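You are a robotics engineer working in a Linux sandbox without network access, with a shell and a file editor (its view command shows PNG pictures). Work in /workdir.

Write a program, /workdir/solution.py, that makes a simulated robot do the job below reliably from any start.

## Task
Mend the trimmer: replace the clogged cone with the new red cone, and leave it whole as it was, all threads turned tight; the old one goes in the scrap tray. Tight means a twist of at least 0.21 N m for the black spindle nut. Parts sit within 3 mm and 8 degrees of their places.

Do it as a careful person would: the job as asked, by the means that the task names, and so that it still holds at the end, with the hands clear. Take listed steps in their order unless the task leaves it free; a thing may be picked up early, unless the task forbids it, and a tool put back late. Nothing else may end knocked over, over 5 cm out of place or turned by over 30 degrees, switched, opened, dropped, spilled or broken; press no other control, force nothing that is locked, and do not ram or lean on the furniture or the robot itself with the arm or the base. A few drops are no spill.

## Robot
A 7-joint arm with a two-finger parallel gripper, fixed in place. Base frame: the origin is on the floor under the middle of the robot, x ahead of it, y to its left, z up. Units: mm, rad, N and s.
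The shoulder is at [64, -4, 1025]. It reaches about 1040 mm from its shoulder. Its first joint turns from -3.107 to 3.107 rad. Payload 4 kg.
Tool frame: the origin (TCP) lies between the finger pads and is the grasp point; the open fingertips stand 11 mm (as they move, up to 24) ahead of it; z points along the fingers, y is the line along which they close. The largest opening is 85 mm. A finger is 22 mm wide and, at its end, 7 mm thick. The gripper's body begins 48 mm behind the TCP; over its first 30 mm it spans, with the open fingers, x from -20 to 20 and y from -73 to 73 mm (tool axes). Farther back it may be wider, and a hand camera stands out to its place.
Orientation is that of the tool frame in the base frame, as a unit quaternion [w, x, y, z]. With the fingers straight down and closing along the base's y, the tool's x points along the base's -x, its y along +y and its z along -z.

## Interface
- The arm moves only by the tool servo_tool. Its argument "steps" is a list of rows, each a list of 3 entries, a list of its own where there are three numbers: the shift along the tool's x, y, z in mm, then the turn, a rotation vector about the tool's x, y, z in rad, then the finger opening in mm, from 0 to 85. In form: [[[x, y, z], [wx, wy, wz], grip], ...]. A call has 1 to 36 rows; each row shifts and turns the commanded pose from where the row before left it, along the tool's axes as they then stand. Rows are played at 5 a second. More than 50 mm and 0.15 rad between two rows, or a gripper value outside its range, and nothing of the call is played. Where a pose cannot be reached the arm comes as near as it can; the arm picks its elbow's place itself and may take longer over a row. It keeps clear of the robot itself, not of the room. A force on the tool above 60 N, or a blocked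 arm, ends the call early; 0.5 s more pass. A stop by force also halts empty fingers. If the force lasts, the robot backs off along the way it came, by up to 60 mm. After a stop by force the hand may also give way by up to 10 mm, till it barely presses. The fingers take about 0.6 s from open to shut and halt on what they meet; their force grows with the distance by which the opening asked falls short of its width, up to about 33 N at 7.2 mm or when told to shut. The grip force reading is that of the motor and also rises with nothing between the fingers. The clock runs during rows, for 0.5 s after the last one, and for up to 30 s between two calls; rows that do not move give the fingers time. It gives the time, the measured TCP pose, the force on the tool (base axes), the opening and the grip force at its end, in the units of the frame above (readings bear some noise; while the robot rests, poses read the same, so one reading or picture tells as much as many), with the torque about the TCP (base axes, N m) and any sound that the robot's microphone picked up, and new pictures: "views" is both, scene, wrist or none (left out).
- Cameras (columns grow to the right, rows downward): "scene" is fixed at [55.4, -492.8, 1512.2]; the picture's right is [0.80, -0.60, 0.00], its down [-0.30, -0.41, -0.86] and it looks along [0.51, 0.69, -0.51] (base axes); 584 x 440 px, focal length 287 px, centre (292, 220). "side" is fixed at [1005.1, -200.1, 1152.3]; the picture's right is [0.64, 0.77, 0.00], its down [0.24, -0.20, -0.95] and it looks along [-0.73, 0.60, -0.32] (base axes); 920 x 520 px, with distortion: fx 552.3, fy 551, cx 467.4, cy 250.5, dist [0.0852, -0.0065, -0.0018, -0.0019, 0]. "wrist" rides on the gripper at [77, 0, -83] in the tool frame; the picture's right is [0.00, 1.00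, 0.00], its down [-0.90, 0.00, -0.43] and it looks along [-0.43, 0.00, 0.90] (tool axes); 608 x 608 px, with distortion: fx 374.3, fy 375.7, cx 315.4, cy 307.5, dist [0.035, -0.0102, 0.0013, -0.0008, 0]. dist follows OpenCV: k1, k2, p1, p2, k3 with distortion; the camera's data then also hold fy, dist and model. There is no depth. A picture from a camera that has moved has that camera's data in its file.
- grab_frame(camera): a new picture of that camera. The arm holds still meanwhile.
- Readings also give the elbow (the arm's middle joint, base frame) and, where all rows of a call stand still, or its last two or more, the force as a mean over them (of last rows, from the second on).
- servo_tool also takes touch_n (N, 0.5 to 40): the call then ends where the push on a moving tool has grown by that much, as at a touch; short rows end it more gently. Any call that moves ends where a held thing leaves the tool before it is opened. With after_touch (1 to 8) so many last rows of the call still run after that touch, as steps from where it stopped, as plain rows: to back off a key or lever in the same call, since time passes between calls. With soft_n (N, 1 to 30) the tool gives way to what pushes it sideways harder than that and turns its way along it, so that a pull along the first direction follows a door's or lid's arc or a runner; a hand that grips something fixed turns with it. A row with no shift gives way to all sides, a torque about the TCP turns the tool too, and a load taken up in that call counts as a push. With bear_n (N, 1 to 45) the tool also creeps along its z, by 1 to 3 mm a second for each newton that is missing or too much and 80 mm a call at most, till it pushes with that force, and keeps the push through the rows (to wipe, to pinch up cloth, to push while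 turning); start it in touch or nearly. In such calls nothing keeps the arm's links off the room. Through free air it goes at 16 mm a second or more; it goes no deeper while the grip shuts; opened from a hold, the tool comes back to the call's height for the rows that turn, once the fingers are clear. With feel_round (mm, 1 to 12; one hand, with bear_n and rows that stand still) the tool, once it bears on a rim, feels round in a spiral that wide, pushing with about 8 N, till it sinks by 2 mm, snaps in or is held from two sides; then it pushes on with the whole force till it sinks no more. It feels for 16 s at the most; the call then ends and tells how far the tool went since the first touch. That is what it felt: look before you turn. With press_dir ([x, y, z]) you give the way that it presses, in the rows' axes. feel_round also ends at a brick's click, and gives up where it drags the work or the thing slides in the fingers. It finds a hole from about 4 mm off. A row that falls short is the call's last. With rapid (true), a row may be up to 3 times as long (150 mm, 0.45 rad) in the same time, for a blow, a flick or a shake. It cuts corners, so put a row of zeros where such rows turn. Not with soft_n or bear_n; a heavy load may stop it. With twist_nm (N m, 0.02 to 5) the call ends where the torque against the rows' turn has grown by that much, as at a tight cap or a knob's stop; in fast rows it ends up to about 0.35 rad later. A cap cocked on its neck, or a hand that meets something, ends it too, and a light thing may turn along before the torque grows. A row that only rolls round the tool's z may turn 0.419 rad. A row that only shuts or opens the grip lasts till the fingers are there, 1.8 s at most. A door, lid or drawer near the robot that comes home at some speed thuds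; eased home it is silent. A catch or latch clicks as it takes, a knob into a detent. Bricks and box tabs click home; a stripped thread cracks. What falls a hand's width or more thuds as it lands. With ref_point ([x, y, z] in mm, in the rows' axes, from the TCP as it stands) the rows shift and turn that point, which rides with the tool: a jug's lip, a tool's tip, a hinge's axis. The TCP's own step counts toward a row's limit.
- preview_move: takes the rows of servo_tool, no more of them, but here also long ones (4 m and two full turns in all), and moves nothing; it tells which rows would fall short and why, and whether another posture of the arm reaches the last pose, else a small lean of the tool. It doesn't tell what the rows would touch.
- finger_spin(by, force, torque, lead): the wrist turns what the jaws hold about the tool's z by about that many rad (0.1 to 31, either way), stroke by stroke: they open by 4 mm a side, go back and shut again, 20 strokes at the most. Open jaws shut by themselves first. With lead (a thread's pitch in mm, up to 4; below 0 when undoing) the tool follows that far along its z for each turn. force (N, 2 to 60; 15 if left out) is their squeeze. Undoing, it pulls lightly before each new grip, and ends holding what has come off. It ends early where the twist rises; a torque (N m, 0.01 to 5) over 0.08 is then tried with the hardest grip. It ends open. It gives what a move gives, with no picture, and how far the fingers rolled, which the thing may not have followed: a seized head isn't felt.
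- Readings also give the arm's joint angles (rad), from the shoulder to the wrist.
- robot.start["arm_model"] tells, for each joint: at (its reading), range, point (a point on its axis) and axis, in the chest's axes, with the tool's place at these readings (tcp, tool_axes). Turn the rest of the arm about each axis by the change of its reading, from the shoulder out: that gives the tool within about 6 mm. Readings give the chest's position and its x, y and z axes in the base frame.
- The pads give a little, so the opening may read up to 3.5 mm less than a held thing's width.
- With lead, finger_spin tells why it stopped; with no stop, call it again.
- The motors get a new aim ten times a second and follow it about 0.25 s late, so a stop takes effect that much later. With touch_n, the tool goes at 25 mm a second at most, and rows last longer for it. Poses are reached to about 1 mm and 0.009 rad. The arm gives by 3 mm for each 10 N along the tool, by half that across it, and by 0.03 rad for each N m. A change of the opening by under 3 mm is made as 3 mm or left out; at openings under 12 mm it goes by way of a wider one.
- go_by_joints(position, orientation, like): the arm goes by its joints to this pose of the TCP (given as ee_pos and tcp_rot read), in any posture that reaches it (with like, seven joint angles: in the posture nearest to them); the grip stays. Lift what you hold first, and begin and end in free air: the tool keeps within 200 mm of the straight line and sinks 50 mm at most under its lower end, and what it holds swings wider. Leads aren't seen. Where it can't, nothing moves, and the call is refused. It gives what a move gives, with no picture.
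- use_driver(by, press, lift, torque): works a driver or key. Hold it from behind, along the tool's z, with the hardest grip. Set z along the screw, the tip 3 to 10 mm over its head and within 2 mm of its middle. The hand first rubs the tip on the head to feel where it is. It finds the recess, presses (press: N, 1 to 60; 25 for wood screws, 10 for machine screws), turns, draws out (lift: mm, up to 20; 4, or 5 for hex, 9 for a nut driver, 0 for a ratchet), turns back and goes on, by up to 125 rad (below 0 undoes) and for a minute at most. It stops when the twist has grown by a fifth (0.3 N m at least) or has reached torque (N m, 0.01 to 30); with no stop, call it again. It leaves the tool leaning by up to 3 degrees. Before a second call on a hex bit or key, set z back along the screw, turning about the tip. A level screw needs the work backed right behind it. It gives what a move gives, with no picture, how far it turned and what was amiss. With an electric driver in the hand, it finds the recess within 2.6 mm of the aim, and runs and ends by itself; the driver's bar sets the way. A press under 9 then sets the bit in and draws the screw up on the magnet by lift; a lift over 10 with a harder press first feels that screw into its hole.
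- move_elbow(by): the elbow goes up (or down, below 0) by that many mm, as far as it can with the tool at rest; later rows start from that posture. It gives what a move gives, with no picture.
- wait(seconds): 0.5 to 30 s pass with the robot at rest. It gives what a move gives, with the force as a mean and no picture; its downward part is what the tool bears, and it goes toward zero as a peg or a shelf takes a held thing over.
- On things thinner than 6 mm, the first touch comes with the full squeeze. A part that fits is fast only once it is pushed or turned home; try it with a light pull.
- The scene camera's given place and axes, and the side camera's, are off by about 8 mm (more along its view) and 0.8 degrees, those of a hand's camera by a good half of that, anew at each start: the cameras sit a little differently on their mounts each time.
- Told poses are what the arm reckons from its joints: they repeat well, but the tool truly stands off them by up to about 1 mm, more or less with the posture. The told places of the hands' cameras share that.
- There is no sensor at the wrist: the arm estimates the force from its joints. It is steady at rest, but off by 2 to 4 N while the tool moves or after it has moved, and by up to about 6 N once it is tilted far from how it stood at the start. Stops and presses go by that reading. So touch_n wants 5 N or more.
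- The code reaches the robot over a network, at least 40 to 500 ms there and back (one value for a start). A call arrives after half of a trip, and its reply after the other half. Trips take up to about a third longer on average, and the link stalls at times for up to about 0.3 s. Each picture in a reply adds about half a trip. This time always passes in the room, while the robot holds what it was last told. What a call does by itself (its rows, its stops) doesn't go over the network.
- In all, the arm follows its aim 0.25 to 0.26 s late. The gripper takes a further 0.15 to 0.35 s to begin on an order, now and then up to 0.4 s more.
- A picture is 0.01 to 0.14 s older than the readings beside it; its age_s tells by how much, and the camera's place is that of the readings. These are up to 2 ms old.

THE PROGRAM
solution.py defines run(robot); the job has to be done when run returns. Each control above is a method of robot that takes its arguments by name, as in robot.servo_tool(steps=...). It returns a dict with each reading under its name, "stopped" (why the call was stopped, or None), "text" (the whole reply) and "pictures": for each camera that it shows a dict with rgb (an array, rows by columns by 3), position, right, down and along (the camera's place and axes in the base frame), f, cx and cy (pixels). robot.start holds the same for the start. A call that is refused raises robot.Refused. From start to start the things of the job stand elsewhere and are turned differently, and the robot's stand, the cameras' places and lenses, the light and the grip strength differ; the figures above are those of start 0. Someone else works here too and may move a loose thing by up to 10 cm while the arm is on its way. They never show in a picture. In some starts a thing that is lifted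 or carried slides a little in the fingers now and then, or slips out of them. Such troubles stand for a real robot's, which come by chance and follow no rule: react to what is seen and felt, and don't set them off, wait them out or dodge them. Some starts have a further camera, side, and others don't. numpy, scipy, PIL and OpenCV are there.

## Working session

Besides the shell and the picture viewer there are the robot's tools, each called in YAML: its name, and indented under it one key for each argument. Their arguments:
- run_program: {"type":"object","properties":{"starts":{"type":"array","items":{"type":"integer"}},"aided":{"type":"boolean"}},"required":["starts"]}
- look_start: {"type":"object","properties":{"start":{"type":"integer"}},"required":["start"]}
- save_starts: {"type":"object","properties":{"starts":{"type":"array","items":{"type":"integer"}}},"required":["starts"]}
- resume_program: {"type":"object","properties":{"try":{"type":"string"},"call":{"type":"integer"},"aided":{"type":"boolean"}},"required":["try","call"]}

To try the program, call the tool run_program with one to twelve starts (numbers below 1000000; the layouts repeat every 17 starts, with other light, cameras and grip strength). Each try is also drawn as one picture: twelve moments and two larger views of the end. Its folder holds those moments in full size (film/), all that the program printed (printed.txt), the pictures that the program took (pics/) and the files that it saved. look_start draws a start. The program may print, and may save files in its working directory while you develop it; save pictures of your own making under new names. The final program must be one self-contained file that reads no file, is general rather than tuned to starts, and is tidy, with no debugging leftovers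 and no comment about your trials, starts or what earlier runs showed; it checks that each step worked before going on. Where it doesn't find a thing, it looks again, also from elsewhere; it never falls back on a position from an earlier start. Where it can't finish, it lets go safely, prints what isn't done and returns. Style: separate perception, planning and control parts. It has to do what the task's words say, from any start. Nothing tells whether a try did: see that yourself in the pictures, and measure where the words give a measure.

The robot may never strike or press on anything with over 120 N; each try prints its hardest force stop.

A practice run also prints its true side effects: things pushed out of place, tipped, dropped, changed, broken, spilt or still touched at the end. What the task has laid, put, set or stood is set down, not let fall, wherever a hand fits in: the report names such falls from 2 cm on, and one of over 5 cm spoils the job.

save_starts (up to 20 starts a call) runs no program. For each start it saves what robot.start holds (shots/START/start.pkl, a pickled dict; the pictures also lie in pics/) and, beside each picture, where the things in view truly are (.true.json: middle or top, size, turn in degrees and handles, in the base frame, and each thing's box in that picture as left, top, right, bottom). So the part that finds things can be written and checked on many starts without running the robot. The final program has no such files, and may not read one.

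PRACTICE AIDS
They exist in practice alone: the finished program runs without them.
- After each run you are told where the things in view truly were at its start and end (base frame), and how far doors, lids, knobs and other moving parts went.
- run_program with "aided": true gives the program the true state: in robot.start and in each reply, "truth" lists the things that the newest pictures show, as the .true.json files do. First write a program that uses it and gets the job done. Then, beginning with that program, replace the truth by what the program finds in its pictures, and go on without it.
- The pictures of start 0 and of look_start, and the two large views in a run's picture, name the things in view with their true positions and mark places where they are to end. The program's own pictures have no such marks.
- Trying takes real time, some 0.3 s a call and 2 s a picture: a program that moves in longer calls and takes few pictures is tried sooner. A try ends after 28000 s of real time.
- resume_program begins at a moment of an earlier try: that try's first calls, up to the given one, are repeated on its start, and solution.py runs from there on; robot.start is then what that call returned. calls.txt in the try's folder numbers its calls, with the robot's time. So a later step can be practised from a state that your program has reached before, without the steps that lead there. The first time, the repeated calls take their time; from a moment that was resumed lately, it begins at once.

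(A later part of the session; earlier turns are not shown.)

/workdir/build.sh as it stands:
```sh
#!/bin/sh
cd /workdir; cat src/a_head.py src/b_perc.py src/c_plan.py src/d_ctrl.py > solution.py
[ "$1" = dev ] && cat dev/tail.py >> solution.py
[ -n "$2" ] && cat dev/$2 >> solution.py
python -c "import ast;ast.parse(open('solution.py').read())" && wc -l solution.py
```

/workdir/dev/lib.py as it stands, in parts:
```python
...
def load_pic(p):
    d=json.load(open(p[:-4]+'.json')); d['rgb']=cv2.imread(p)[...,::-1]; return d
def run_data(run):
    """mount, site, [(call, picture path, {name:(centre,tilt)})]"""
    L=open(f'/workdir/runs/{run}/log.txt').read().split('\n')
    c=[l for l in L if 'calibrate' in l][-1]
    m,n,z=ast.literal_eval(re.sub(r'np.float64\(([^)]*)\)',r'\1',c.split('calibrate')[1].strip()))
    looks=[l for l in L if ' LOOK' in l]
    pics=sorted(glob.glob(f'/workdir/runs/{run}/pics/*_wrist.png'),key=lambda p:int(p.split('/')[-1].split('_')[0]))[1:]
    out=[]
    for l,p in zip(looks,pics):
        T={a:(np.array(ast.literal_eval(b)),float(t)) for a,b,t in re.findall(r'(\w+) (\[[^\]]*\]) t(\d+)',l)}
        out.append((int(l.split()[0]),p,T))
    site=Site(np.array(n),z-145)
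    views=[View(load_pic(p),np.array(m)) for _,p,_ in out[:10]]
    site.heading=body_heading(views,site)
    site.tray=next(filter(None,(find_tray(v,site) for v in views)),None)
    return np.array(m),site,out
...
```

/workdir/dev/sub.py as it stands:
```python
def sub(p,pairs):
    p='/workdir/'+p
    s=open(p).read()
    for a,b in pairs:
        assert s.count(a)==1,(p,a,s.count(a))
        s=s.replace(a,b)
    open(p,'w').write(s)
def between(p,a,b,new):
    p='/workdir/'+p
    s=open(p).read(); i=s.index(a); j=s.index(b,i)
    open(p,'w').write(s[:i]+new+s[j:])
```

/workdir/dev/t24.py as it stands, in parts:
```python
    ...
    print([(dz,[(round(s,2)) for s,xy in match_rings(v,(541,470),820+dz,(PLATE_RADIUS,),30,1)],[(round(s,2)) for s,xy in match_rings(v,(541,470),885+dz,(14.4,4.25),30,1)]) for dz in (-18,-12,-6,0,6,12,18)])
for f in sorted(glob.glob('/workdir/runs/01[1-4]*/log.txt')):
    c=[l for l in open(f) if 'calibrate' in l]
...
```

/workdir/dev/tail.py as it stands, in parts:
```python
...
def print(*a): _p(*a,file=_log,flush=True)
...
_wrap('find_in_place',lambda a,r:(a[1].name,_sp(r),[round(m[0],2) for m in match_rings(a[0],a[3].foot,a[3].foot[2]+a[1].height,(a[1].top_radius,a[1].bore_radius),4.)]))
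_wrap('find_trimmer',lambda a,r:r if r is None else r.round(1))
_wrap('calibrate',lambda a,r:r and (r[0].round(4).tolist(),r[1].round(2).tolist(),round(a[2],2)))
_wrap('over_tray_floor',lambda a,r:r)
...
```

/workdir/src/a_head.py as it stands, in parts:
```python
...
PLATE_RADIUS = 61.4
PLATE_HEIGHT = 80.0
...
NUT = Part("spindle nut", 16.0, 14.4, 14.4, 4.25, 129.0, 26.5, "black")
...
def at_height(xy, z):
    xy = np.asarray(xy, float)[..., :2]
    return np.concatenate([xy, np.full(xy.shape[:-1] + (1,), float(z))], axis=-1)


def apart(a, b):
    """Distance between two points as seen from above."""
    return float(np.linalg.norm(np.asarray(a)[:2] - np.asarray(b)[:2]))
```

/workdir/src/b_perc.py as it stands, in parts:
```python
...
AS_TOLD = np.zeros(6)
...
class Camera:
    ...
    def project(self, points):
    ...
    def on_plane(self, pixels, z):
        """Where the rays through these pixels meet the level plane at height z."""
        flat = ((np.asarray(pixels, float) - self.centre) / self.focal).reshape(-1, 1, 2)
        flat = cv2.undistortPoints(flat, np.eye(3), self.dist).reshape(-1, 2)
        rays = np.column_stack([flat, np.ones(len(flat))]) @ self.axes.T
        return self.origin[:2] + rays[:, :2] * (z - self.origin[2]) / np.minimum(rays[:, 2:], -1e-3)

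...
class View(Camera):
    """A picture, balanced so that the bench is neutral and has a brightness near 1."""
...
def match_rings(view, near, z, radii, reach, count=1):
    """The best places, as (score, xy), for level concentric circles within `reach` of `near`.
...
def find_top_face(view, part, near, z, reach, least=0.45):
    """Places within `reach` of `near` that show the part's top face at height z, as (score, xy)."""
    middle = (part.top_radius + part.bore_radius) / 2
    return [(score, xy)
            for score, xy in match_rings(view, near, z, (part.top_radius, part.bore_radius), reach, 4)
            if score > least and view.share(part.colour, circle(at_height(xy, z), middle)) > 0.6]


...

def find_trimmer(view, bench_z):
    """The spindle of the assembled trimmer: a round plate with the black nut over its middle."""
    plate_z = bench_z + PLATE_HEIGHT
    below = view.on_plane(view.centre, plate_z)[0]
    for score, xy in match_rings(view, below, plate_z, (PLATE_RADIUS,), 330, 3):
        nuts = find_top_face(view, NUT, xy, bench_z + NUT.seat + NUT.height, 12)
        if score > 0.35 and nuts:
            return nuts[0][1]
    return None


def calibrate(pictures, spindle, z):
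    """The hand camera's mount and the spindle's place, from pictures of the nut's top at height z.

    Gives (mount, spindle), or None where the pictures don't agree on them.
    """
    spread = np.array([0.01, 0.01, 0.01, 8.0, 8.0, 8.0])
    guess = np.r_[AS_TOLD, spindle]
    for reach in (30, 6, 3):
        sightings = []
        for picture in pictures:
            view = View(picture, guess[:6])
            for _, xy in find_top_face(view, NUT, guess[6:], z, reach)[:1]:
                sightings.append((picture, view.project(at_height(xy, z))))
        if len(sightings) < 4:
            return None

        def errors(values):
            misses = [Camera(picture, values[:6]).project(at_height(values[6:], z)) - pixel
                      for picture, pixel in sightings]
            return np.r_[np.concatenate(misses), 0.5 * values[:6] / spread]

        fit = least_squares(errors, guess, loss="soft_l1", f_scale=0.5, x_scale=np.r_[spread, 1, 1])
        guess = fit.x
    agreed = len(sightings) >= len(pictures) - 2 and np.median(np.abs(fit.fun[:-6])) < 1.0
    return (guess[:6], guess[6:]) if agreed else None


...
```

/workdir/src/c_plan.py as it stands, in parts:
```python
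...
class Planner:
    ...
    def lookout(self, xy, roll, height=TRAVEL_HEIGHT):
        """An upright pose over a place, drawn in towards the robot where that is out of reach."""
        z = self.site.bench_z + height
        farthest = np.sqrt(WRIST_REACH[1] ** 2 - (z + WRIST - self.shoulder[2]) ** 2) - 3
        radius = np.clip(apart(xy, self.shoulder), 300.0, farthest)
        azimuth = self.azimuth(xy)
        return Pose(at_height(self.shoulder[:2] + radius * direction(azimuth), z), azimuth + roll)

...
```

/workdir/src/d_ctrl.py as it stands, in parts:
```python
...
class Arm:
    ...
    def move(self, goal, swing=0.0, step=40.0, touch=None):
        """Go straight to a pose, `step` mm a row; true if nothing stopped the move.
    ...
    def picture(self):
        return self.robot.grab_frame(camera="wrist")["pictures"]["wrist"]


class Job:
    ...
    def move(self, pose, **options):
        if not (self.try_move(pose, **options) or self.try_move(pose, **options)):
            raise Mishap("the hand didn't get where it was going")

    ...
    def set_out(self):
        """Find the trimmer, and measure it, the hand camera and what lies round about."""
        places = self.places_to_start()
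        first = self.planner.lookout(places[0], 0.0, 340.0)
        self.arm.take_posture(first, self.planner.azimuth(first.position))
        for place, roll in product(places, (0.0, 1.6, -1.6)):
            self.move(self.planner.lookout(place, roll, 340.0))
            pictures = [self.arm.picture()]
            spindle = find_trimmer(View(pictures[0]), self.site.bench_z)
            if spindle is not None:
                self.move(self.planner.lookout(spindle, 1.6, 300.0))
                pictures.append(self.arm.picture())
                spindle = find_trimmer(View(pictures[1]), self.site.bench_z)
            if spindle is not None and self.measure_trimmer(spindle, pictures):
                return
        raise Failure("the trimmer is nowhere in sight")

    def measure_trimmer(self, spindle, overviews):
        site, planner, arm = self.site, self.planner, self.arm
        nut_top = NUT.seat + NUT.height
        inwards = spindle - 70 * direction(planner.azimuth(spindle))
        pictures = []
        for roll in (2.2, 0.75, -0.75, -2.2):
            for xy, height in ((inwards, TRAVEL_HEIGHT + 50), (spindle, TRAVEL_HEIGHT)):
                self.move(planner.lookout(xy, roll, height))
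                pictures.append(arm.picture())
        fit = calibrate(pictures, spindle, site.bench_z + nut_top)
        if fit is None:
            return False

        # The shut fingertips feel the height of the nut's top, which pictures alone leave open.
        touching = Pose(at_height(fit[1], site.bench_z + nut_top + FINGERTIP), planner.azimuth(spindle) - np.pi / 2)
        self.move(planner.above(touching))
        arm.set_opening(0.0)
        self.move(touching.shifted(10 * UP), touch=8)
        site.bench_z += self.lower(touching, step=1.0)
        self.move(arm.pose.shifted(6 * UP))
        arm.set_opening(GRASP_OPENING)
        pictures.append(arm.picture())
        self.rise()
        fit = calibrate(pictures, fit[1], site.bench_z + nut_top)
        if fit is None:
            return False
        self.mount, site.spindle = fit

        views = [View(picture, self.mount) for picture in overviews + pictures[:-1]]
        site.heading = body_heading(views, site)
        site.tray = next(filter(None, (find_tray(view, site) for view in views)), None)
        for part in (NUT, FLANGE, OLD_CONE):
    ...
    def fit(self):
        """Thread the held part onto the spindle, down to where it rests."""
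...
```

```bash
cd /workdir/dev && python - <<'E'
from sub import *
between('src/b_perc.py','def find_trimmer(','def calibrate(','''def find_trimmer(picture, bench_z):
    """The assembled trimmer: the black nut over the middle of a round plate.

    The plate's apparent size tells roughly how far the camera sits off along its view.
    Gives (mount, spindle), or None.
    """
    nut_z, plate_z = bench_z + NUT.seat + NUT.height, bench_z + PLATE_HEIGHT
    told = View(picture)
    found = []
    for _, xy in find_top_face(told, NUT, told.on_plane(told.centre, nut_z)[0], nut_z, 330, 0.35):
        for depth in np.arange(-28.0, 29.0, 4.0):
            mount = np.r_[AS_TOLD[:5], depth]
            view = View(picture, mount)
            spindle = view.on_plane(told.project(at_height(xy, nut_z)), nut_z)[0]
            found += [(score, mount, spindle) for score, _ in match_rings(view, spindle, plate_z, (PLATE_RADIUS,), 8)]
    score, mount, spindle = max(found, key=lambda item: item[0], default=(0.0, None, None))
    return (mount, spindle) if score > 0.45 else None


''')
sub('src/b_perc.py',[('def calibrate(pictures, spindle, z):','def calibrate(pictures, mount, spindle, z):'),
('''    Gives (mount, spindle), or None where the pictures don't agree on them.''','''    Starts from rough values. Gives (mount, spindle), or None where the pictures don't agree on them.'''),
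('guess = np.r_[AS_TOLD, spindle]','guess = np.r_[mount, spindle]')])
sub('src/d_ctrl.py',[
('''            spindle = find_trimmer(View(pictures[0]), self.site.bench_z)
            if spindle is not None:
                self.move(self.planner.lookout(spindle, 1.6, 300.0))
                pictures.append(self.arm.picture())
                spindle = find_trimmer(View(pictures[1]), self.site.bench_z)
            if spindle is not None and self.measure_trimmer(spindle, pictures):
                return
''','''            found = find_trimmer(pictures[0], self.site.bench_z)
            if found:
                self.move(self.planner.lookout(found[1], 1.6, 300.0))
                pictures.append(self.arm.picture())
                if self.measure_trimmer(*(find_trimmer(pictures[1], self.site.bench_z) or found), pictures):
                    return
'''),
("def measure_trimmer(self, spindle, overviews):","def measure_trimmer(self, mount, spindle, overviews):"),
("calibrate(pictures, spindle, site.bench_z + nut_top)","calibrate(pictures, mount, spindle, site.bench_z + nut_top)"),
("calibrate(pictures, fit[1], site.bench_z + nut_top)","calibrate(pictures, *fit, site.bench_z + nut_top)"),
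])
sub('dev/tail.py',[("r if r is None else r.round(1))","r and (r[0][5],r[1].round(1)))"),("round(a[2],2)))","round(float(a[3]),2)))")])
E
cat > t25.py <<'E'
from lib import *
import time
for d in sorted(glob.glob('/workdir/runs/01[1-4]*')):
    ps=sorted(glob.glob(d+'/pics/*_wrist.png'),key=lambda p:int(p.split('/')[-1].split('_')[0]))[1:]
    c=[l for l in open(d+'/log.txt') if 'calibrate' in l]
    m,n,z=ast.literal_eval(re.sub(r'np.float64\(([^)]*)\)',r'\1',c[-1].split('calibrate')[1].strip())) if c else ([0]*5+[17],[541,470],0)
    t=time.time(); out=[]
    for p in ps[:2 if c else 8]:
        r=find_trimmer(load_pic(p),740.); out.append(r and (float(r[0][5]),round(apart(r[1],n))))
    print(d.split('/')[-1][9:],round(m[5]),out,round(time.time()-t,1),end=' | ')
E
python t25.py
```

```text
34 1 [(0.0, 3), (4.0, 3)] 4.4 | 44 -1 [(0.0, 6), (0.0, 4)] 6.7 | 50 -4 [(-4.0, 2), (-8.0, 4)] 5.8 | 51 -4 [(0.0, 5), (0.0, 6)] 4.5 | 52 5 [(4.0, 7), (4.0, 8)] 7.2 | 53 0 [(0.0, 6), (-4.0, 7)] 4.6 | 54 4 [(4.0, 4), (4.0, 4)] 5.8 | 55 7 [(0.0, 6), (8.0, 6)] 4.4 | 56 0 [(-4.0, 8), (0.0, 5)] 4.8 | 57 -1 [(0.0, 4), (4.0, 5)] 5.6 | 58 1 [(4.0, 7), (4.0, 8)] 4.8 | 59 -13 [(-12.0, 4), (-16.0, 4)] 5.6 | 60 5 [(4.0, 6), (4.0, 5)] 7.4 | 61 0 [(4.0, 2), (0.0, 1)] 5.6 | 62 -3 [(-4.0, 3), (0.0, 3)] 5.7 | 51 -4 [(0.0, 5), (0.0, 5)] 4.9 | 55 8 [(0.0, 6), (8.0, 7)] 4.9 | 62 -4 [(0.0, 5), (0.0, 3)] 5.9 | 65 3 [(4.0, 5), (0.0, 6)] 5.8 | 67 17 [(20.0, 4), (20.0, 3), None, (16.0, 1), (20.0, 4), (20.0, 4), None, (16.0, 1)] 18.2 | 69 0 [(0.0, 6), (0.0, 5)] 6.8 | 74 -2 [(0.0, 4), (0.0, 5)] 3.7 | 75 -8 [(-8.0, 6), (-8.0, 6)] 2.9 | 
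```

```bash
cd /workdir && ./build.sh dev; cat > dev/sum.sh <<'E'
#!/bin/sh
# one line a start: mishaps, feels, end
for d in runs/$1_start*; do
 printf "%s feel=%s holds=%s " "${d#runs/}" "$(grep -c bear_n $d/log.txt)" "$(grep -c HOLD $d/log.txt)"
 grep -E 'Trying|Stopped|Done|Error|REFUSED' $d/log.txt | sed -E 's/Trying again: //; s/Done:.*/DONE/; s/Not done.*//; s/ out of the fingers//' | uniq -c | sed -E 's/^ +1 //; s/^ +//' | tr '\n' ' '; echo
done
E
chmod +x dev/sum.sh
```

```text
1329 solution.py
```

run_program:
  starts: [67,63,64,66,68,70,71,72,73,76,77,78]
  aided: true

```text
start 67: the program ran to its end; ended at 723 s after 154 calls; force stops 0; side effects: none; picture: runs/015_start67/film.png
truly, at the start (base frame, mm): red cone middle [374.0, 685.0, 758.0], turned -152.0 degrees; steel flange middle [541.0, 470.0, 864.0], turned -45.0 degrees; black spindle nut middle [541.0, 470.0, 877.0], turned -45.0 degrees; clogged cone middle [541.0, 470.0, 842.0], turned -45.0 degrees; scrap tray top [665.0, 326.0, 744.0], turned -45.0 degrees
truly, at the end (base frame, mm): red cone middle [540.0, 470.0, 842.0], turned -82.0 degrees; steel flange middle [541.0, 470.0, 864.0], turned -45.0 degrees; black spindle nut middle [541.0, 470.0, 877.0], turned -138.0 degrees; clogged cone middle [662.0, 327.0, 762.0], turned 30.0 degrees; scrap tray top [665.0, 326.0, 744.0], turned -45.0 degrees; arch trimmer middle [541.0, 470.0, 811.0], turned -45.0 degrees; cast brush middle [664.0, 552.0, 748.0], turned -37.0 degrees; dial middle [544.0, 700.0, 788.0], turned to 0.0 degrees (shut 0.0, open 355.0); scrap tray middle [665.0, 326.0, 752.0], turned -45.0 degrees; kitchen timer middle [544.0, 700.0, 757.0], turned -45.0 degrees; bath time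 dial middle [783.0, 720.0, 775.0], turned to 0.0 degrees (shut 0.0, open 270.0); bath go key middle [818.0, 695.0, 775.0], slid to -0.0 (shut 0.0, open 2.0); kitchen scale tare button middle [869.0, 339.0, 759.0], slid to -0.0 (shut 0.0, open 2.0); curing time dial middle [574.0, 857.0, 825.0], turned to 0.0 degrees (shut 0.0, open 270.0); kitchen scale middle [891.0, 439.0, 749.0], turned -45.0 degrees; bath lid middle [820.0, 778.0, 880.0], turned -45.0 degrees
truly, parts that move: kitchen scale tare button slides from 0 (shut) to 2 (open) mm: -0 at the start, -0 to -0 on the way, -0 at the end; dial turns from 0 (shut) to 355 (open) degrees: 0 at the start, 0 to 0 on the way, 0 at the end; bath time dial turns from 0 (shut) to 270 (open) degrees: 0 at the start, 0 to 0 on the way, 0 at the end; bath go key slides from 0 (shut) to 2 (open) mm: -0 at the start, -0 to -0 on the way, -0 at the end; curing time dial turns from 0 (shut) to 270 (open) degrees: 0 at the start, 0 to 0 on the way, 0 at the end; top blue cabinet drawer slides from 0 (shut) to 315 (open) mm: 0 at the start, 0 to 0 on the way, 0 at the end; curing box door turns from 0 (shut) to 115 (open) degrees: 0 at the start, 0 to 0 on the way, 0 at the end; start key slides from 0 (shut) to 2 (open) mm: -0 at the start, -0 to -0 on the way, -0 at the end

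start 63: the program ran to its end; ended at 668 s after 158 calls; force stops 0; side effects: none; picture: runs/015_start63/film.png
truly, at the start (base frame, mm): red cone middle [401.0, 500.0, 758.0], turned -113.0 degrees; steel flange middle [541.0, 400.0, 864.0], turned -45.0 degrees; black spindle nut middle [541.0, 400.0, 877.0], turned -45.0 degrees; clogged cone middle [541.0, 400.0, 842.0], turned -45.0 degrees; scrap tray top [665.0, 255.0, 744.0], turned -45.0 degrees; arch trimmer middle [541.0, 400.0, 811.0], turned -45.0 degrees; scrap tray middle [665.0, 255.0, 752.0], turned -45.0 degrees
truly, at the end (base frame, mm): red cone middle [541.0, 400.0, 842.0], turned 161.0 degrees; steel flange middle [541.0, 400.0, 864.0], turned -38.0 degrees; black spindle nut middle [541.0, 400.0, 877.0], turned -47.0 degrees; clogged cone middle [667.0, 257.0, 762.0], turned 37.0 degrees; scrap tray top [665.0, 255.0, 744.0], turned -45.0 degrees; arch trimmer middle [541.0, 400.0, 811.0], turned -45.0 degrees; cast brush middle [664.0, 481.0, 748.0], turned -37.0 degrees; dial middle [544.0, 630.0, 788.0], turned to 0.0 degrees (shut 0.0, open 355.0); scrap tray middle [665.0, 255.0, 752.0], turned -45.0 degrees; kitchen timer middle [544.0, 630.0, 757.0], turned -45.0 degrees; bath time dial middle [783.0, 650.0, 775.0], turned to 0.0 degrees (shut 0.0, open 270.0); bath go key middle [818.0, 624.0, 775.0], slid to -0.0 (shut 0.0, open 2.0); curing time dial middle [574.0, 787.0, 825.0], turned to 0.0 degrees (shut 0.0, open 270.0); kitchen scale tare button middle [869.0, 268.0, 759.0], slid to -0.0 (shut 0.0, open 2.0); kitchen scale middle [891.0, 368.0, 749.0], turned -45.0 degrees; bath lid middle [820.0, 707.0, 880.0], turned -45.0 degrees
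truly, parts that move: kitchen scale tare button slides from 0 (shut) to 2 (open) mm: -0 at the start, -0 to -0 on the way, -0 at the end; dial turns from 0 (shut) to 355 (open) degrees: 0 at the start, 0 to 0 on the way, 0 at the end; bath time dial turns from 0 (shut) to 270 (open) degrees: 0 at the start, 0 to 0 on the way, 0 at the end; bath go key slides from 0 (shut) to 2 (open) mm: -0 at the start, -0 to -0 on the way, -0 at the end; curing time dial turns from 0 (shut) to 270 (open) degrees: 0 at the start, 0 to 0 on the way, 0 at the end; top blue cabinet drawer slides from 0 (shut) to 315 (open) mm: 0 at the start, 0 to 0 on the way, 0 at the end; start key slides from 0 (shut) to 2 (open) mm: -0 at the start, -0 to -0 on the way, -0 at the end; curing box door turns from 0 (shut) to 115 (open) degrees: 0 at the start, 0 to 0 on the way, 0 at the end

start 64: the program ran to its end; ended at 860 s after 215 calls; force stops 0; side effects: none; picture: runs/015_start64/film.png
truly, at the start (base frame, mm): red cone middle [416.0, 487.0, 758.0], turned 163.0 degrees; steel flange middle [541.0, 400.0, 864.0], turned -45.0 degrees; black spindle nut middle [541.0, 400.0, 877.0], turned -45.0 degrees; clogged cone middle [541.0, 400.0, 842.0], turned -45.0 degrees; scrap tray top [665.0, 255.0, 744.0], turned -45.0 degrees
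truly, at the end (base frame, mm): red cone middle [541.0, 400.0, 842.0], turned 154.0 degrees; steel flange middle [541.0, 400.0, 864.0], turned 137.0 degrees; black spindle nut middle [541.0, 400.0, 877.0], turned -44.0 degrees; clogged cone middle [663.0, 256.0, 762.0], turned 40.0 degrees; scrap tray top [665.0, 255.0, 744.0], turned -45.0 degrees; arch trimmer middle [541.0, 400.0, 811.0], turned -45.0 degrees; cast brush middle [664.0, 481.0, 748.0], turned -37.0 degrees; dial middle [544.0, 630.0, 788.0], turned to 0.0 degrees (shut 0.0, open 355.0); scrap tray middle [665.0, 255.0, 752.0], turned -45.0 degrees; kitchen timer middle [544.0, 630.0, 757.0], turned -45.0 degrees; bath time dial middle [783.0, 650.0, 775.0], turned to 0.0 degrees (shut 0.0, open 270.0); bath go key middle [818.0, 624.0, 775.0], slid to -0.0 (shut 0.0, open 2.0); curing time dial middle [574.0, 787.0, 825.0], turned to 0.0 degrees (shut 0.0, open 270.0); kitchen scale tare button middle [869.0, 268.0, 759.0], slid to -0.0 (shut 0.0, open 2.0); kitchen scale middle [891.0, 368.0, 749.0], turned -45.0 degrees; bath lid middle [820.0, 707.0, 880.0], turned -45.0 degrees
truly, parts that move: kitchen scale tare button slides from 0 (shut) to 2 (open) mm: -0 at the start, -0 to -0 on the way, -0 at the end; dial turns from 0 (shut) to 355 (open) degrees: 0 at the start, 0 to 0 on the way, 0 at the end; bath time dial turns from 0 (shut) to 270 (open) degrees: 0 at the start, 0 to 0 on the way, 0 at the end; bath go key slides from 0 (shut) to 2 (open) mm: -0 at the start, -0 to -0 on the way, -0 at the end; curing time dial turns from 0 (shut) to 270 (open) degrees: 0 at the start, 0 to 0 on the way, 0 at the end; top blue cabinet drawer slides from 0 (shut) to 315 (open) mm: 0 at the start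, 0 to 0 on the way, 0 at the end; start key slides from 0 (shut) to 2 (open) mm: -0 at the start, -0 to -0 on the way, -0 at the end; curing box door turns from 0 (shut) to 115 (open) degrees: 0 at the start, 0 to 0 on the way, 0 at the end

start 66: the program ran to its end; ended at 681 s after 161 calls; force stops 0; side effects: none; picture: runs/015_start66/film.png
truly, at the start (base frame, mm): red cone middle [319.0, 480.0, 758.0], turned -175.0 degrees; steel flange middle [470.0, 400.0, 864.0], turned -45.0 degrees; black spindle nut middle [470.0, 400.0, 877.0], turned -45.0 degrees; clogged cone middle [470.0, 400.0, 842.0], turned -45.0 degrees; scrap tray top [594.0, 255.0, 744.0], turned -45.0 degrees
truly, at the end (base frame, mm): red cone middle [470.0, 400.0, 842.0], turned 100.0 degrees; steel flange middle [470.0, 399.0, 864.0], turned -33.0 degrees; black spindle nut middle [470.0, 400.0, 877.0], turned -52.0 degrees; clogged cone middle [596.0, 253.0, 762.0], turned -122.0 degrees; scrap tray top [594.0, 255.0, 744.0], turned -45.0 degrees; arch trimmer middle [470.0, 400.0, 811.0], turned -45.0 degrees; cast brush middle [594.0, 481.0, 748.0], turned -37.0 degrees; dial middle [474.0, 630.0, 788.0], turned to 0.0 degrees (shut 0.0, open 355.0); scrap tray middle [594.0, 255.0, 752.0], turned -45.0 degrees; kitchen timer middle [474.0, 630.0, 757.0], turned -45.0 degrees; bath time dial middle [713.0, 649.0, 775.0], turned to 0.0 degrees (shut 0.0, open 270.0); bath go key middle [748.0, 624.0, 775.0], slid to -0.0 (shut 0.0, open 2.0); curing time dial middle [503.0, 787.0, 825.0], turned to 0.0 degrees (shut 0.0, open 270.0); kitchen scale middle [820.0, 368.0, 749.0], turned -45.0 degrees; bath lid middle [749.0, 707.0, 880.0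], turned -45.0 degrees
truly, parts that move: dial turns from 0 (shut) to 355 (open) degrees: 0 at the start, 0 to 0 on the way, 0 at the end; bath time dial turns from 0 (shut) to 270 (open) degrees: 0 at the start, 0 to 0 on the way, 0 at the end; curing time dial turns from 0 (shut) to 270 (open) degrees: 0 at the start, 0 to 0 on the way, 0 at the end; bath go key slides from 0 (shut) to 2 (open) mm: -0 at the start, -0 to -0 on the way, -0 at the end; kitchen scale tare button slides from 0 (shut) to 2 (open) mm: -0 at the start, -0 to -0 on the way, -0 at the end; top blue cabinet drawer slides from 0 (shut) to 315 (open) mm: 0 at the start, 0 to 0 on the way, 0 at the end; start key slides from 0 (shut) to 2 (open) mm: -0 at the start, -0 to -0 on the way, -0 at the end; curing box door turns from 0 (shut) to 115 (open) degrees: 0 at the start, 0 to 0 on the way, 0 at the end

start 68: the program ran to its end; ended at 679 s after 163 calls; force stops 0; side effects: none; picture: runs/015_start68/film.png
truly, at the start (base frame, mm): red cone middle [409.0, 604.0, 758.0], turned -16.0 degrees; steel flange middle [505.0, 364.0, 864.0], turned -45.0 degrees; black spindle nut middle [505.0, 364.0, 877.0], turned -45.0 degrees; clogged cone middle [505.0, 364.0, 842.0], turned -45.0 degrees; scrap tray top [629.0, 219.0, 744.0], turned -45.0 degrees; arch trimmer middle [505.0, 364.0, 811.0], turned -45.0 degrees
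truly, at the end (base frame, mm): red cone middle [506.0, 365.0, 842.0], turned 83.0 degrees; steel flange middle [506.0, 365.0, 864.0], turned -43.0 degrees; black spindle nut middle [505.0, 364.0, 877.0], turned -46.0 degrees; clogged cone middle [628.0, 216.0, 762.0], turned -120.0 degrees; scrap tray top [629.0, 219.0, 744.0], turned -45.0 degrees; arch trimmer middle [505.0, 364.0, 811.0], turned -45.0 degrees; cast brush middle [629.0, 446.0, 748.0], turned -37.0 degrees; dial middle [509.0, 594.0, 788.0], turned to 0.0 degrees (shut 0.0, open 355.0); scrap tray middle [629.0, 219.0, 752.0], turned -45.0 degrees; kitchen timer middle [509.0, 594.0, 757.0], turned -45.0 degrees; bath time dial middle [748.0, 614.0, 775.0], turned to 0.0 degrees (shut 0.0, open 270.0); bath go key middle [783.0, 588.0, 775.0], slid to -0.0 (shut 0.0, open 2.0); curing time dial middle [539.0, 751.0, 825.0], turned to 0.0 degrees (shut 0.0, open 270.0); kitchen scale tare button middle [834.0, 233.0, 759.0], slid to -0.0 (shut 0.0, open 2.0); kitchen scale middle [855.0, 333.0, 749.0], turned -45.0 degrees; bath lid middle [785.0, 672.0, 880.0], turned -45.0 degrees
truly, parts that move: kitchen scale tare button slides from 0 (shut) to 2 (open) mm: -0 at the start, -0 to -0 on the way, -0 at the end; dial turns from 0 (shut) to 355 (open) degrees: 0 at the start, 0 to 0 on the way, 0 at the end; bath time dial turns from 0 (shut) to 270 (open) degrees: 0 at the start, 0 to 0 on the way, 0 at the end; curing time dial turns from 0 (shut) to 270 (open) degrees: 0 at the start, 0 to 0 on the way, 0 at the end; bath go key slides from 0 (shut) to 2 (open) mm: -0 at the start, -0 to -0 on the way, -0 at the end; top blue cabinet drawer slides from 0 (shut) to 315 (open) mm: 0 at the start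, 0 to 0 on the way, 0 at the end; curing box door turns from 0 (shut) to 115 (open) degrees: 0 at the start, 0 to 0 on the way, 0 at the end; top grey cabinet drawer slides from 0 (shut) to 315 (open) mm: 0 at the start, 0 to 0 on the way, 0 at the end

start 70: the program ran to its end; ended at 746 s after 173 calls; force stops 0; side effects: none; picture: runs/015_start70/film.png
truly, at the start (base frame, mm): red cone middle [452.0, 488.0, 758.0], turned 12.0 degrees; steel flange middle [505.0, 364.0, 864.0], turned -45.0 degrees; black spindle nut middle [505.0, 364.0, 877.0], turned -45.0 degrees; clogged cone middle [505.0, 364.0, 842.0], turned -45.0 degrees; scrap tray top [629.0, 219.0, 744.0], turned -45.0 degrees
truly, at the end (base frame, mm): 
truly, parts that move: kitchen scale tare button slides from 0 (shut) to 2 (open) mm: -0 at the start, -0 to -0 on the way, -0 at the end; dial turns from 0 (shut) to 355 (open) degrees: 0 at the start, 0 to 0 on the way, 0 at the end; bath time dial turns from 0 (shut) to 270 (open) degrees: 0 at the start, 0 to 0 on the way, 0 at the end; curing time dial turns from 0 (shut) to 270 (open) degrees: 0 at the start, 0 to 0 on the way, 0 at the end; bath go key slides from 0 (shut) to 2 (open) mm: -0 at the start, -0 to -0 on the way, -0 at the end; top blue cabinet drawer slides from 0 (shut) to 315 (open) mm: 0 at the start, 0 to 0 on the way, 0 at the end; start key slides from 0 (shut) to 2 (open) mm: -0 at the start, -0 to -0 on the way, -0 at the end; curing box door turns from 0 (shut) to 115 (open) degrees: 0 at the start, 0 to 0 on the way, 0 at the end

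start 71: the program ran to its end; ended at 739 s after 165 calls; force stops 0; side effects: none; picture: runs/015_start71/film.png
truly, at the start (base frame, mm): red cone middle [460.0, 331.0, 758.0], turned -10.0 degrees; steel flange middle [576.0, 294.0, 864.0], turned -45.0 degrees; black spindle nut middle [576.0, 294.0, 877.0], turned -45.0 degrees; clogged cone middle [576.0, 294.0, 842.0], turned -45.0 degrees; scrap tray top [700.0, 149.0, 744.0], turned -45.0 degrees; arch trimmer middle [576.0, 294.0, 811.0], turned -45.0 degrees; scrap tray middle [700.0, 149.0, 752.0], turned -45.0 degrees; cast brush middle [700.0, 375.0, 748.0], turned -37.0 degrees; dial middle [580.0, 523.0, 788.0], turned to 0.0 degrees (shut 0.0, open 355.0)
truly, at the end (base frame, mm): red cone middle [576.0, 293.0, 842.0], turned -64.0 degrees; steel flange middle [577.0, 293.0, 864.0], turned -45.0 degrees; black spindle nut middle [576.0, 294.0, 877.0], turned 125.0 degrees; clogged cone middle [701.0, 153.0, 762.0], turned 51.0 degrees; scrap tray top [700.0, 149.0, 744.0], turned -45.0 degrees; arch trimmer middle [576.0, 294.0, 811.0], turned -45.0 degrees; cast brush middle [700.0, 375.0, 748.0], turned -37.0 degrees; dial middle [580.0, 523.0, 788.0], turned to 0.0 degrees (shut 0.0, open 355.0); scrap tray middle [700.0, 149.0, 752.0], turned -45.0 degrees; kitchen timer middle [580.0, 523.0, 757.0], turned -45.0 degrees; bath time dial middle [819.0, 543.0, 775.0], turned to 0.0 degrees (shut 0.0, open 270.0); bath go key middle [854.0, 518.0, 775.0], slid to -0.0 (shut 0.0, open 2.0); curing time dial middle [609.0, 681.0, 825.0], turned to 0.0 degrees (shut 0.0, open 270.0); kitchen scale tare button middle [904.0, 162.0, 759.0], slid to -0.0 (shut 0.0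, open 2.0); kitchen scale middle [926.0, 262.0, 749.0], turned -45.0 degrees; bath lid middle [855.0, 601.0, 880.0], turned -45.0 degrees
truly, parts that move: dial turns from 0 (shut) to 355 (open) degrees: 0 at the start, 0 to 0 on the way, 0 at the end; kitchen scale tare button slides from 0 (shut) to 2 (open) mm: -0 at the start, -0 to -0 on the way, -0 at the end; bath time dial turns from 0 (shut) to 270 (open) degrees: 0 at the start, 0 to 0 on the way, 0 at the end; bath go key slides from 0 (shut) to 2 (open) mm: -0 at the start, -0 to -0 on the way, -0 at the end; curing time dial turns from 0 (shut) to 270 (open) degrees: 0 at the start, 0 to 0 on the way, 0 at the end; top blue cabinet drawer slides from 0 (shut) to 315 (open) mm: 0 at the start, 0 to 0 on the way, 0 at the end; start key slides from 0 (shut) to 2 (open) mm: -0 at the start, -0 to -0 on the way, -0 at the end; top grey cabinet drawer slides from 0 (shut) to 315 (open) mm: 0 at the start, 0 to 0 on the way, 0 at the end

start 72: the program ran to its end; ended at 716 s after 155 calls; force stops 0; side effects: none; picture: runs/015_start72/film.png
truly, at the start (base frame, mm): red cone middle [372.0, 561.0, 758.0], turned -17.0 degrees; steel flange middle [541.0, 470.0, 864.0], turned -45.0 degrees; black spindle nut middle [541.0, 470.0, 877.0], turned -45.0 degrees; clogged cone middle [541.0, 470.0, 842.0], turned -45.0 degrees; scrap tray top [665.0, 326.0, 744.0], turned -45.0 degrees
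truly, at the end (base frame, mm): red cone middle [541.0, 470.0, 842.0], turned -103.0 degrees; steel flange middle [541.0, 471.0, 864.0], turned -38.0 degrees; black spindle nut middle [541.0, 470.0, 877.0], turned 118.0 degrees; clogged cone middle [664.0, 328.0, 762.0], turned 34.0 degrees; scrap tray top [665.0, 326.0, 744.0], turned -45.0 degrees; arch trimmer middle [541.0, 470.0, 811.0], turned -45.0 degrees; cast brush middle [664.0, 552.0, 748.0], turned -37.0 degrees; dial middle [544.0, 700.0, 788.0], turned to 0.0 degrees (shut 0.0, open 355.0); scrap tray middle [665.0, 326.0, 752.0], turned -45.0 degrees; kitchen timer middle [544.0, 700.0, 757.0], turned -45.0 degrees; bath time dial middle [783.0, 720.0, 775.0], turned to 0.0 degrees (shut 0.0, open 270.0); bath go key middle [818.0, 695.0, 775.0], slid to -0.0 (shut 0.0, open 2.0); curing time dial middle [574.0, 857.0, 825.0], turned to 0.0 degrees (shut 0.0, open 270.0); kitchen scale tare button middle [869.0, 339.0, 759.0], slid to -0.0 (shut 0.0, open 2.0); kitchen scale middle [891.0, 439.0, 749.0], turned -45.0 degrees; bath lid middle [820.0, 778.0, 880.0], turned -45.0 degrees
truly, parts that move: kitchen scale tare button slides from 0 (shut) to 2 (open) mm: -0 at the start, -0 to -0 on the way, -0 at the end; dial turns from 0 (shut) to 355 (open) degrees: 0 at the start, 0 to 0 on the way, 0 at the end; bath time dial turns from 0 (shut) to 270 (open) degrees: 0 at the start, 0 to 0 on the way, 0 at the end; bath go key slides from 0 (shut) to 2 (open) mm: -0 at the start, -0 to -0 on the way, -0 at the end; curing time dial turns from 0 (shut) to 270 (open) degrees: 0 at the start, 0 to 0 on the way, 0 at the end; top blue cabinet drawer slides from 0 (shut) to 315 (open) mm: 0 at the start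, 0 to 0 on the way, 0 at the end; start key slides from 0 (shut) to 2 (open) mm: -0 at the start, -0 to -0 on the way, -0 at the end; curing box door turns from 0 (shut) to 115 (open) degrees: 0 at the start, 0 to 0 on the way, 0 at the end

start 73: the program ran to its end; ended at 703 s after 161 calls; force stops 0; side effects: none; picture: runs/015_start73/film.png
truly, at the start (base frame, mm): red cone middle [397.0, 354.0, 758.0], turned -74.0 degrees; steel flange middle [505.0, 294.0, 864.0], turned -45.0 degrees; black spindle nut middle [505.0, 294.0, 877.0], turned -45.0 degrees; clogged cone middle [505.0, 294.0, 842.0], turned -45.0 degrees; scrap tray top [629.0, 149.0, 744.0], turned -45.0 degrees
truly, at the end (base frame, mm): red cone middle [505.0, 294.0, 842.0], turned 36.0 degrees; steel flange middle [506.0, 294.0, 864.0], turned -40.0 degrees; black spindle nut middle [505.0, 294.0, 877.0], turned -45.0 degrees; clogged cone middle [628.0, 147.0, 762.0], turned -113.0 degrees; scrap tray top [629.0, 149.0, 744.0], turned -45.0 degrees; arch trimmer middle [505.0, 294.0, 811.0], turned -45.0 degrees; cast brush middle [629.0, 375.0, 748.0], turned -37.0 degrees; dial middle [509.0, 523.0, 788.0], turned to 0.0 degrees (shut 0.0, open 355.0); scrap tray middle [629.0, 149.0, 752.0], turned -45.0 degrees; kitchen timer middle [509.0, 523.0, 757.0], turned -45.0 degrees; bath time dial middle [748.0, 543.0, 775.0], turned to 0.0 degrees (shut 0.0, open 270.0); bath go key middle [783.0, 518.0, 775.0], slid to -0.0 (shut 0.0, open 2.0); curing time dial middle [539.0, 681.0, 825.0], turned to 0.0 degrees (shut 0.0, open 270.0); kitchen scale tare button middle [834.0, 162.0, 759.0], slid to -0.0 (shut 0.0, open 2.0); kitchen scale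 middle [855.0, 262.0, 749.0], turned -45.0 degrees; bath lid middle [785.0, 601.0, 880.0], turned -45.0 degrees
truly, parts that move: kitchen scale tare button slides from 0 (shut) to 2 (open) mm: -0 at the start, -0 to -0 on the way, -0 at the end; dial turns from 0 (shut) to 355 (open) degrees: 0 at the start, 0 to 0 on the way, 0 at the end; bath time dial turns from 0 (shut) to 270 (open) degrees: 0 at the start, 0 to 0 on the way, 0 at the end; curing time dial turns from 0 (shut) to 270 (open) degrees: 0 at the start, 0 to 0 on the way, 0 at the end; bath go key slides from 0 (shut) to 2 (open) mm: -0 at the start, -0 to -0 on the way, -0 at the end; top blue cabinet drawer slides from 0 (shut) to 315 (open) mm: 0 at the start, 0 to 0 on the way, 0 at the end; start key slides from 0 (shut) to 2 (open) mm: -0 at the start, -0 to -0 on the way, -0 at the end; curing box door turns from 0 (shut) to 115 (open) degrees: 0 at the start, 0 to 0 on the way, 0 at the end

start 76: the program ran to its end; ended at 665 s after 157 calls; force stops 0; side effects: none; picture: runs/015_start76/film.png
truly, at the start (base frame, mm): red cone middle [481.0, 512.0, 758.0], turned -83.0 degrees; steel flange middle [541.0, 400.0, 864.0], turned -45.0 degrees; black spindle nut middle [541.0, 400.0, 877.0], turned -45.0 degrees; clogged cone middle [541.0, 400.0, 842.0], turned -45.0 degrees; scrap tray top [665.0, 255.0, 744.0], turned -45.0 degrees
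truly, at the end (base frame, mm): red cone middle [541.0, 400.0, 842.0], turned -81.0 degrees; black spindle nut middle [541.0, 400.0, 877.0], turned -48.0 degrees; clogged cone middle [663.0, 254.0, 762.0], turned -120.0 degrees; scrap tray top [665.0, 255.0, 744.0], turned -45.0 degrees; arch trimmer middle [541.0, 400.0, 811.0], turned -45.0 degrees; cast brush middle [664.0, 481.0, 748.0], turned -37.0 degrees; dial middle [544.0, 630.0, 788.0], turned to 0.0 degrees (shut 0.0, open 355.0); scrap tray middle [665.0, 255.0, 752.0], turned -45.0 degrees; kitchen timer middle [544.0, 630.0, 757.0], turned -45.0 degrees; bath time dial middle [783.0, 650.0, 775.0], turned to 0.0 degrees (shut 0.0, open 270.0); bath go key middle [818.0, 624.0, 775.0], slid to -0.0 (shut 0.0, open 2.0); curing time dial middle [574.0, 787.0, 825.0], turned to 0.0 degrees (shut 0.0, open 270.0); kitchen scale tare button middle [869.0, 268.0, 759.0], slid to -0.0 (shut 0.0, open 2.0); kitchen scale middle [891.0, 368.0, 749.0], turned -45.0 degrees; bath lid middle [820.0, 707.0, 880.0], turned -45.0 degrees
truly, parts that move: kitchen scale tare button slides from 0 (shut) to 2 (open) mm: -0 at the start, -0 to -0 on the way, -0 at the end; dial turns from 0 (shut) to 355 (open) degrees: 0 at the start, 0 to 0 on the way, 0 at the end; bath time dial turns from 0 (shut) to 270 (open) degrees: 0 at the start, 0 to 0 on the way, 0 at the end; bath go key slides from 0 (shut) to 2 (open) mm: -0 at the start, -0 to -0 on the way, -0 at the end; curing time dial turns from 0 (shut) to 270 (open) degrees: 0 at the start, 0 to 0 on the way, 0 at the end; top blue cabinet drawer slides from 0 (shut) to 315 (open) mm: 0 at the start, 0 to 0 on the way, 0 at the end; start key slides from 0 (shut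) to 2 (open) mm: -0 at the start, -0 to -0 on the way, -0 at the end; curing box door turns from 0 (shut) to 115 (open) degrees: 0 at the start, 0 to 0 on the way, 0 at the end

start 77: the program ran to its end; ended at 735 s after 156 calls; force stops 0; side effects: none; picture: runs/015_start77/film.png
truly, at the start (base frame, mm): red cone middle [683.0, 118.0, 758.0], turned 143.0 degrees; steel flange middle [665.0, 0.0, 864.0], turned -90.0 degrees; black spindle nut middle [665.0, 0.0, 877.0], turned -90.0 degrees; clogged cone middle [665.0, 0.0, 842.0], turned -90.0 degrees; scrap tray top [650.0, -190.0, 744.0], turned -90.0 degrees; scrap tray middle [650.0, -190.0, 752.0], turned -90.0 degrees
truly, at the end (base frame, mm): red cone middle [665.0, 0.0, 842.0], turned 133.0 degrees; black spindle nut middle [665.0, 0.0, 877.0], turned -98.0 degrees; clogged cone middle [647.0, -191.0, 762.0], turned -166.0 degrees; scrap tray top [650.0, -190.0, 744.0], turned -90.0 degrees; arch trimmer middle [665.0, 0.0, 811.0], turned -90.0 degrees; cast brush middle [810.0, -30.0, 748.0], turned -82.0 degrees; dial middle [830.0, 160.0, 788.0], turned to 0.0 degrees (shut 0.0, open 355.0); scrap tray middle [650.0, -190.0, 752.0], turned -90.0 degrees; kitchen timer middle [830.0, 160.0, 757.0], turned -90.0 degrees; bath time dial middle [1013.0, 5.0, 775.0], turned to 0.0 degrees (shut 0.0, open 270.0); curing time dial middle [962.0, 250.0, 825.0], turned to 0.0 degrees (shut 0.0, open 270.0); kitchen scale tare button middle [804.0, -325.0, 759.0], slid to -0.0 (shut 0.0, open 2.0); kitchen scale middle [890.0, -270.0, 749.0], turned -90.0 degrees; bath lid middle [1080.0, 20.0, 880.0], turned -90.0 degrees
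truly, parts that move: kitchen scale tare button slides from 0 (shut) to 2 (open) mm: -0 at the start, -0 to -0 on the way, -0 at the end; dial turns from 0 (shut) to 355 (open) degrees: 0 at the start, 0 to 0 on the way, 0 at the end; curing time dial turns from 0 (shut) to 270 (open) degrees: 0 at the start, 0 to 0 on the way, 0 at the end; bath time dial turns from 0 (shut) to 270 (open) degrees: 0 at the start, 0 to 0 on the way, 0 at the end; bath go key slides from 0 (shut) to 2 (open) mm: -0 at the start, -0 to -0 on the way, -0 at the end; top blue cabinet drawer slides from 0 (shut) to 315 (open) mm: 0 at the start, 0 to 0 on the way, 0 at the end; curing box door turns from 0 (shut) to 115 (open) degrees: 0 at the start, 0 to 0 on the way, 0 at the end; second blue cabinet drawer slides from 0 (shut) to 315 (open) mm: 0 at the start, 0 to 0 on the way, 0 at the end

start 78: the program ran to its end; ended at 719 s after 160 calls; force stops 0; side effects: none; picture: runs/015_start78/film.png
truly, at the start (base frame, mm): red cone middle [502.0, 435.0, 758.0], turned -179.0 degrees; steel flange middle [576.0, 364.0, 864.0], turned -45.0 degrees; black spindle nut middle [576.0, 364.0, 877.0], turned -45.0 degrees; clogged cone middle [576.0, 364.0, 842.0], turned -45.0 degrees; scrap tray top [700.0, 219.0, 744.0], turned -45.0 degrees
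truly, at the end (base frame, mm): red cone middle [576.0, 364.0, 842.0], turned 5.0 degrees; black spindle nut middle [576.0, 364.0, 877.0], turned -51.0 degrees; clogged cone middle [700.0, 220.0, 762.0], turned 41.0 degrees; scrap tray top [700.0, 219.0, 744.0], turned -45.0 degrees; arch trimmer middle [576.0, 364.0, 811.0], turned -45.0 degrees; cast brush middle [700.0, 446.0, 748.0], turned -37.0 degrees; dial middle [580.0, 594.0, 788.0], turned to 0.0 degrees (shut 0.0, open 355.0); scrap tray middle [700.0, 219.0, 752.0], turned -45.0 degrees; kitchen timer middle [580.0, 594.0, 757.0], turned -45.0 degrees; bath time dial middle [819.0, 614.0, 775.0], turned to 0.0 degrees (shut 0.0, open 270.0); bath go key middle [854.0, 588.0, 775.0], slid to -0.0 (shut 0.0, open 2.0); kitchen scale tare button middle [904.0, 233.0, 759.0], slid to -0.0 (shut 0.0, open 2.0); kitchen scale middle [926.0, 333.0, 749.0], turned -45.0 degrees; bath lid middle [855.0, 672.0, 880.0], turned -45.0 degrees
truly, parts that move: kitchen scale tare button slides from 0 (shut) to 2 (open) mm: -0 at the start, -0 to -0 on the way, -0 at the end; dial turns from 0 (shut) to 355 (open) degrees: 0 at the start, 0 to 0 on the way, 0 at the end; bath time dial turns from 0 (shut) to 270 (open) degrees: 0 at the start, 0 to 0 on the way, 0 at the end; bath go key slides from 0 (shut) to 2 (open) mm: -0 at the start, -0 to -0 on the way, -0 at the end; top blue cabinet drawer slides from 0 (shut) to 315 (open) mm: 0 at the start, 0 to 0 on the way, 0 at the end; curing time dial turns from 0 (shut) to 270 (open) degrees: 0 at the start, 0 to 0 on the way, 0 at the end; curing box door turns from 0 (shut) to 115 (open) degrees: 0 at the start, 0 to 0 on the way, 0 at the end; start key slides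 from 0 (shut) to 2 (open) mm: -0 at the start, -0 to -0 on the way, -0 at the end
```

```bash
cd /workdir; dev/sum.sh 015; tail -n 12 runs/015_start70/log.txt | cut -c1-200; cat runs/015_start70/printed.txt | cut -c1-200
```

```text
015_start63 feel=3 holds=6 DONE 
015_start64 feel=5 holds=9 the red cone slipped. DONE 
015_start66 feel=4 holds=6 DONE 
015_start67 feel=2 holds=6 DONE 
015_start68 feel=3 holds=6 DONE 
015_start70 feel=1 holds=7 the clogged cone slipped. DONE 
015_start71 feel=3 holds=6 DONE 
015_start72 feel=3 holds=6 DONE 
015_start73 feel=2 holds=6 DONE 
015_start76 feel=3 holds=6 DONE 
015_start77 feel=2 holds=6 DONE 
015_start78 feel=4 holds=6 DONE 
164 finge 0{'by': 12.566370614359172} t659.6 [505.4, 363.5, 900.6] F[-1.6, -1.0, -0.5] w44.0/0.0 q[0.2, 1.2, -0.2, 1.2, -1.5] e1333 fingers rolled: 12.566 | strokes: 6
165 finge 0{'by': 12.566370614359172} t721.3 [505.3, 363.4, 899.5] F[-1.1, -0.8, 1.9] w44.0/0.0 q[0.2, 1.2, -0.2, 1.2, -1.5] e1333 fingers rolled: 12.566 | strokes: 6
166 finge 0{'by': 12.566370614359172} t733.5 [505.2, 363.7, 899.4] F[0.4, -2.5, -0.7] w44.0/0.0 q[0.3, 1.2, -0.2, 1.2, -1.6] e1331 fingers rolled: 0.017 | strokes: 2 | stopped: the twist at the wrist 
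167 servo 1 t735.1 [505.2, 363.7, 899.3] F[0.3, -2.7, -0.8] w47.1/0.0 q[0.3, 1.2, -0.2, 1.2, -1.6] e1331 
168 servo 2 t736.4 [505.1, 363.8, 939.5] F[-2.3, -2.9, -1.9] w47.1/0.1 q[0.3, 1.2, -0.2, 1.3, -1.6] e1342 
169 servo 1 t738.0 [505.1, 364.0, 939.4] F[-2.2, -2.7, -1.1] w85.2/0.1 q[0.3, 1.2, -0.2, 1.3, -1.6] e1342 
170 servo 20 t742.9 [505.5, 362.1, 938.9] F[-1.3, -1.1, 1.1] w85.2/0.0 q[-0.4, 1.1, 0.3, 1.3, 0.8] e1334 
171 LOOK
     find_part ('spindle nut', ('spindle', [505.6, 362.4, 868.0], ''))
Done: the red cone is fitted, the nut is tight and the clogged cone is in the tray.
172 move_ 0{'by': 200} t745.0 [505.5, 362.1, 938.9] F[-1.2, -2.2, 1.8] w85.2/0.0 q[-0.2, 1.2, 0.1, 1.3, 0.9] e1340 out of reach, approached as far as the arm can: row 1
173 servo 2 t746.3 [505.5, 362.0, 1000.2] F[-1.5, -1.9, -1.7] w85.2/0.1 q[-0.2, 1.0, 0.1, 1.4, 0.8] e1352 
```

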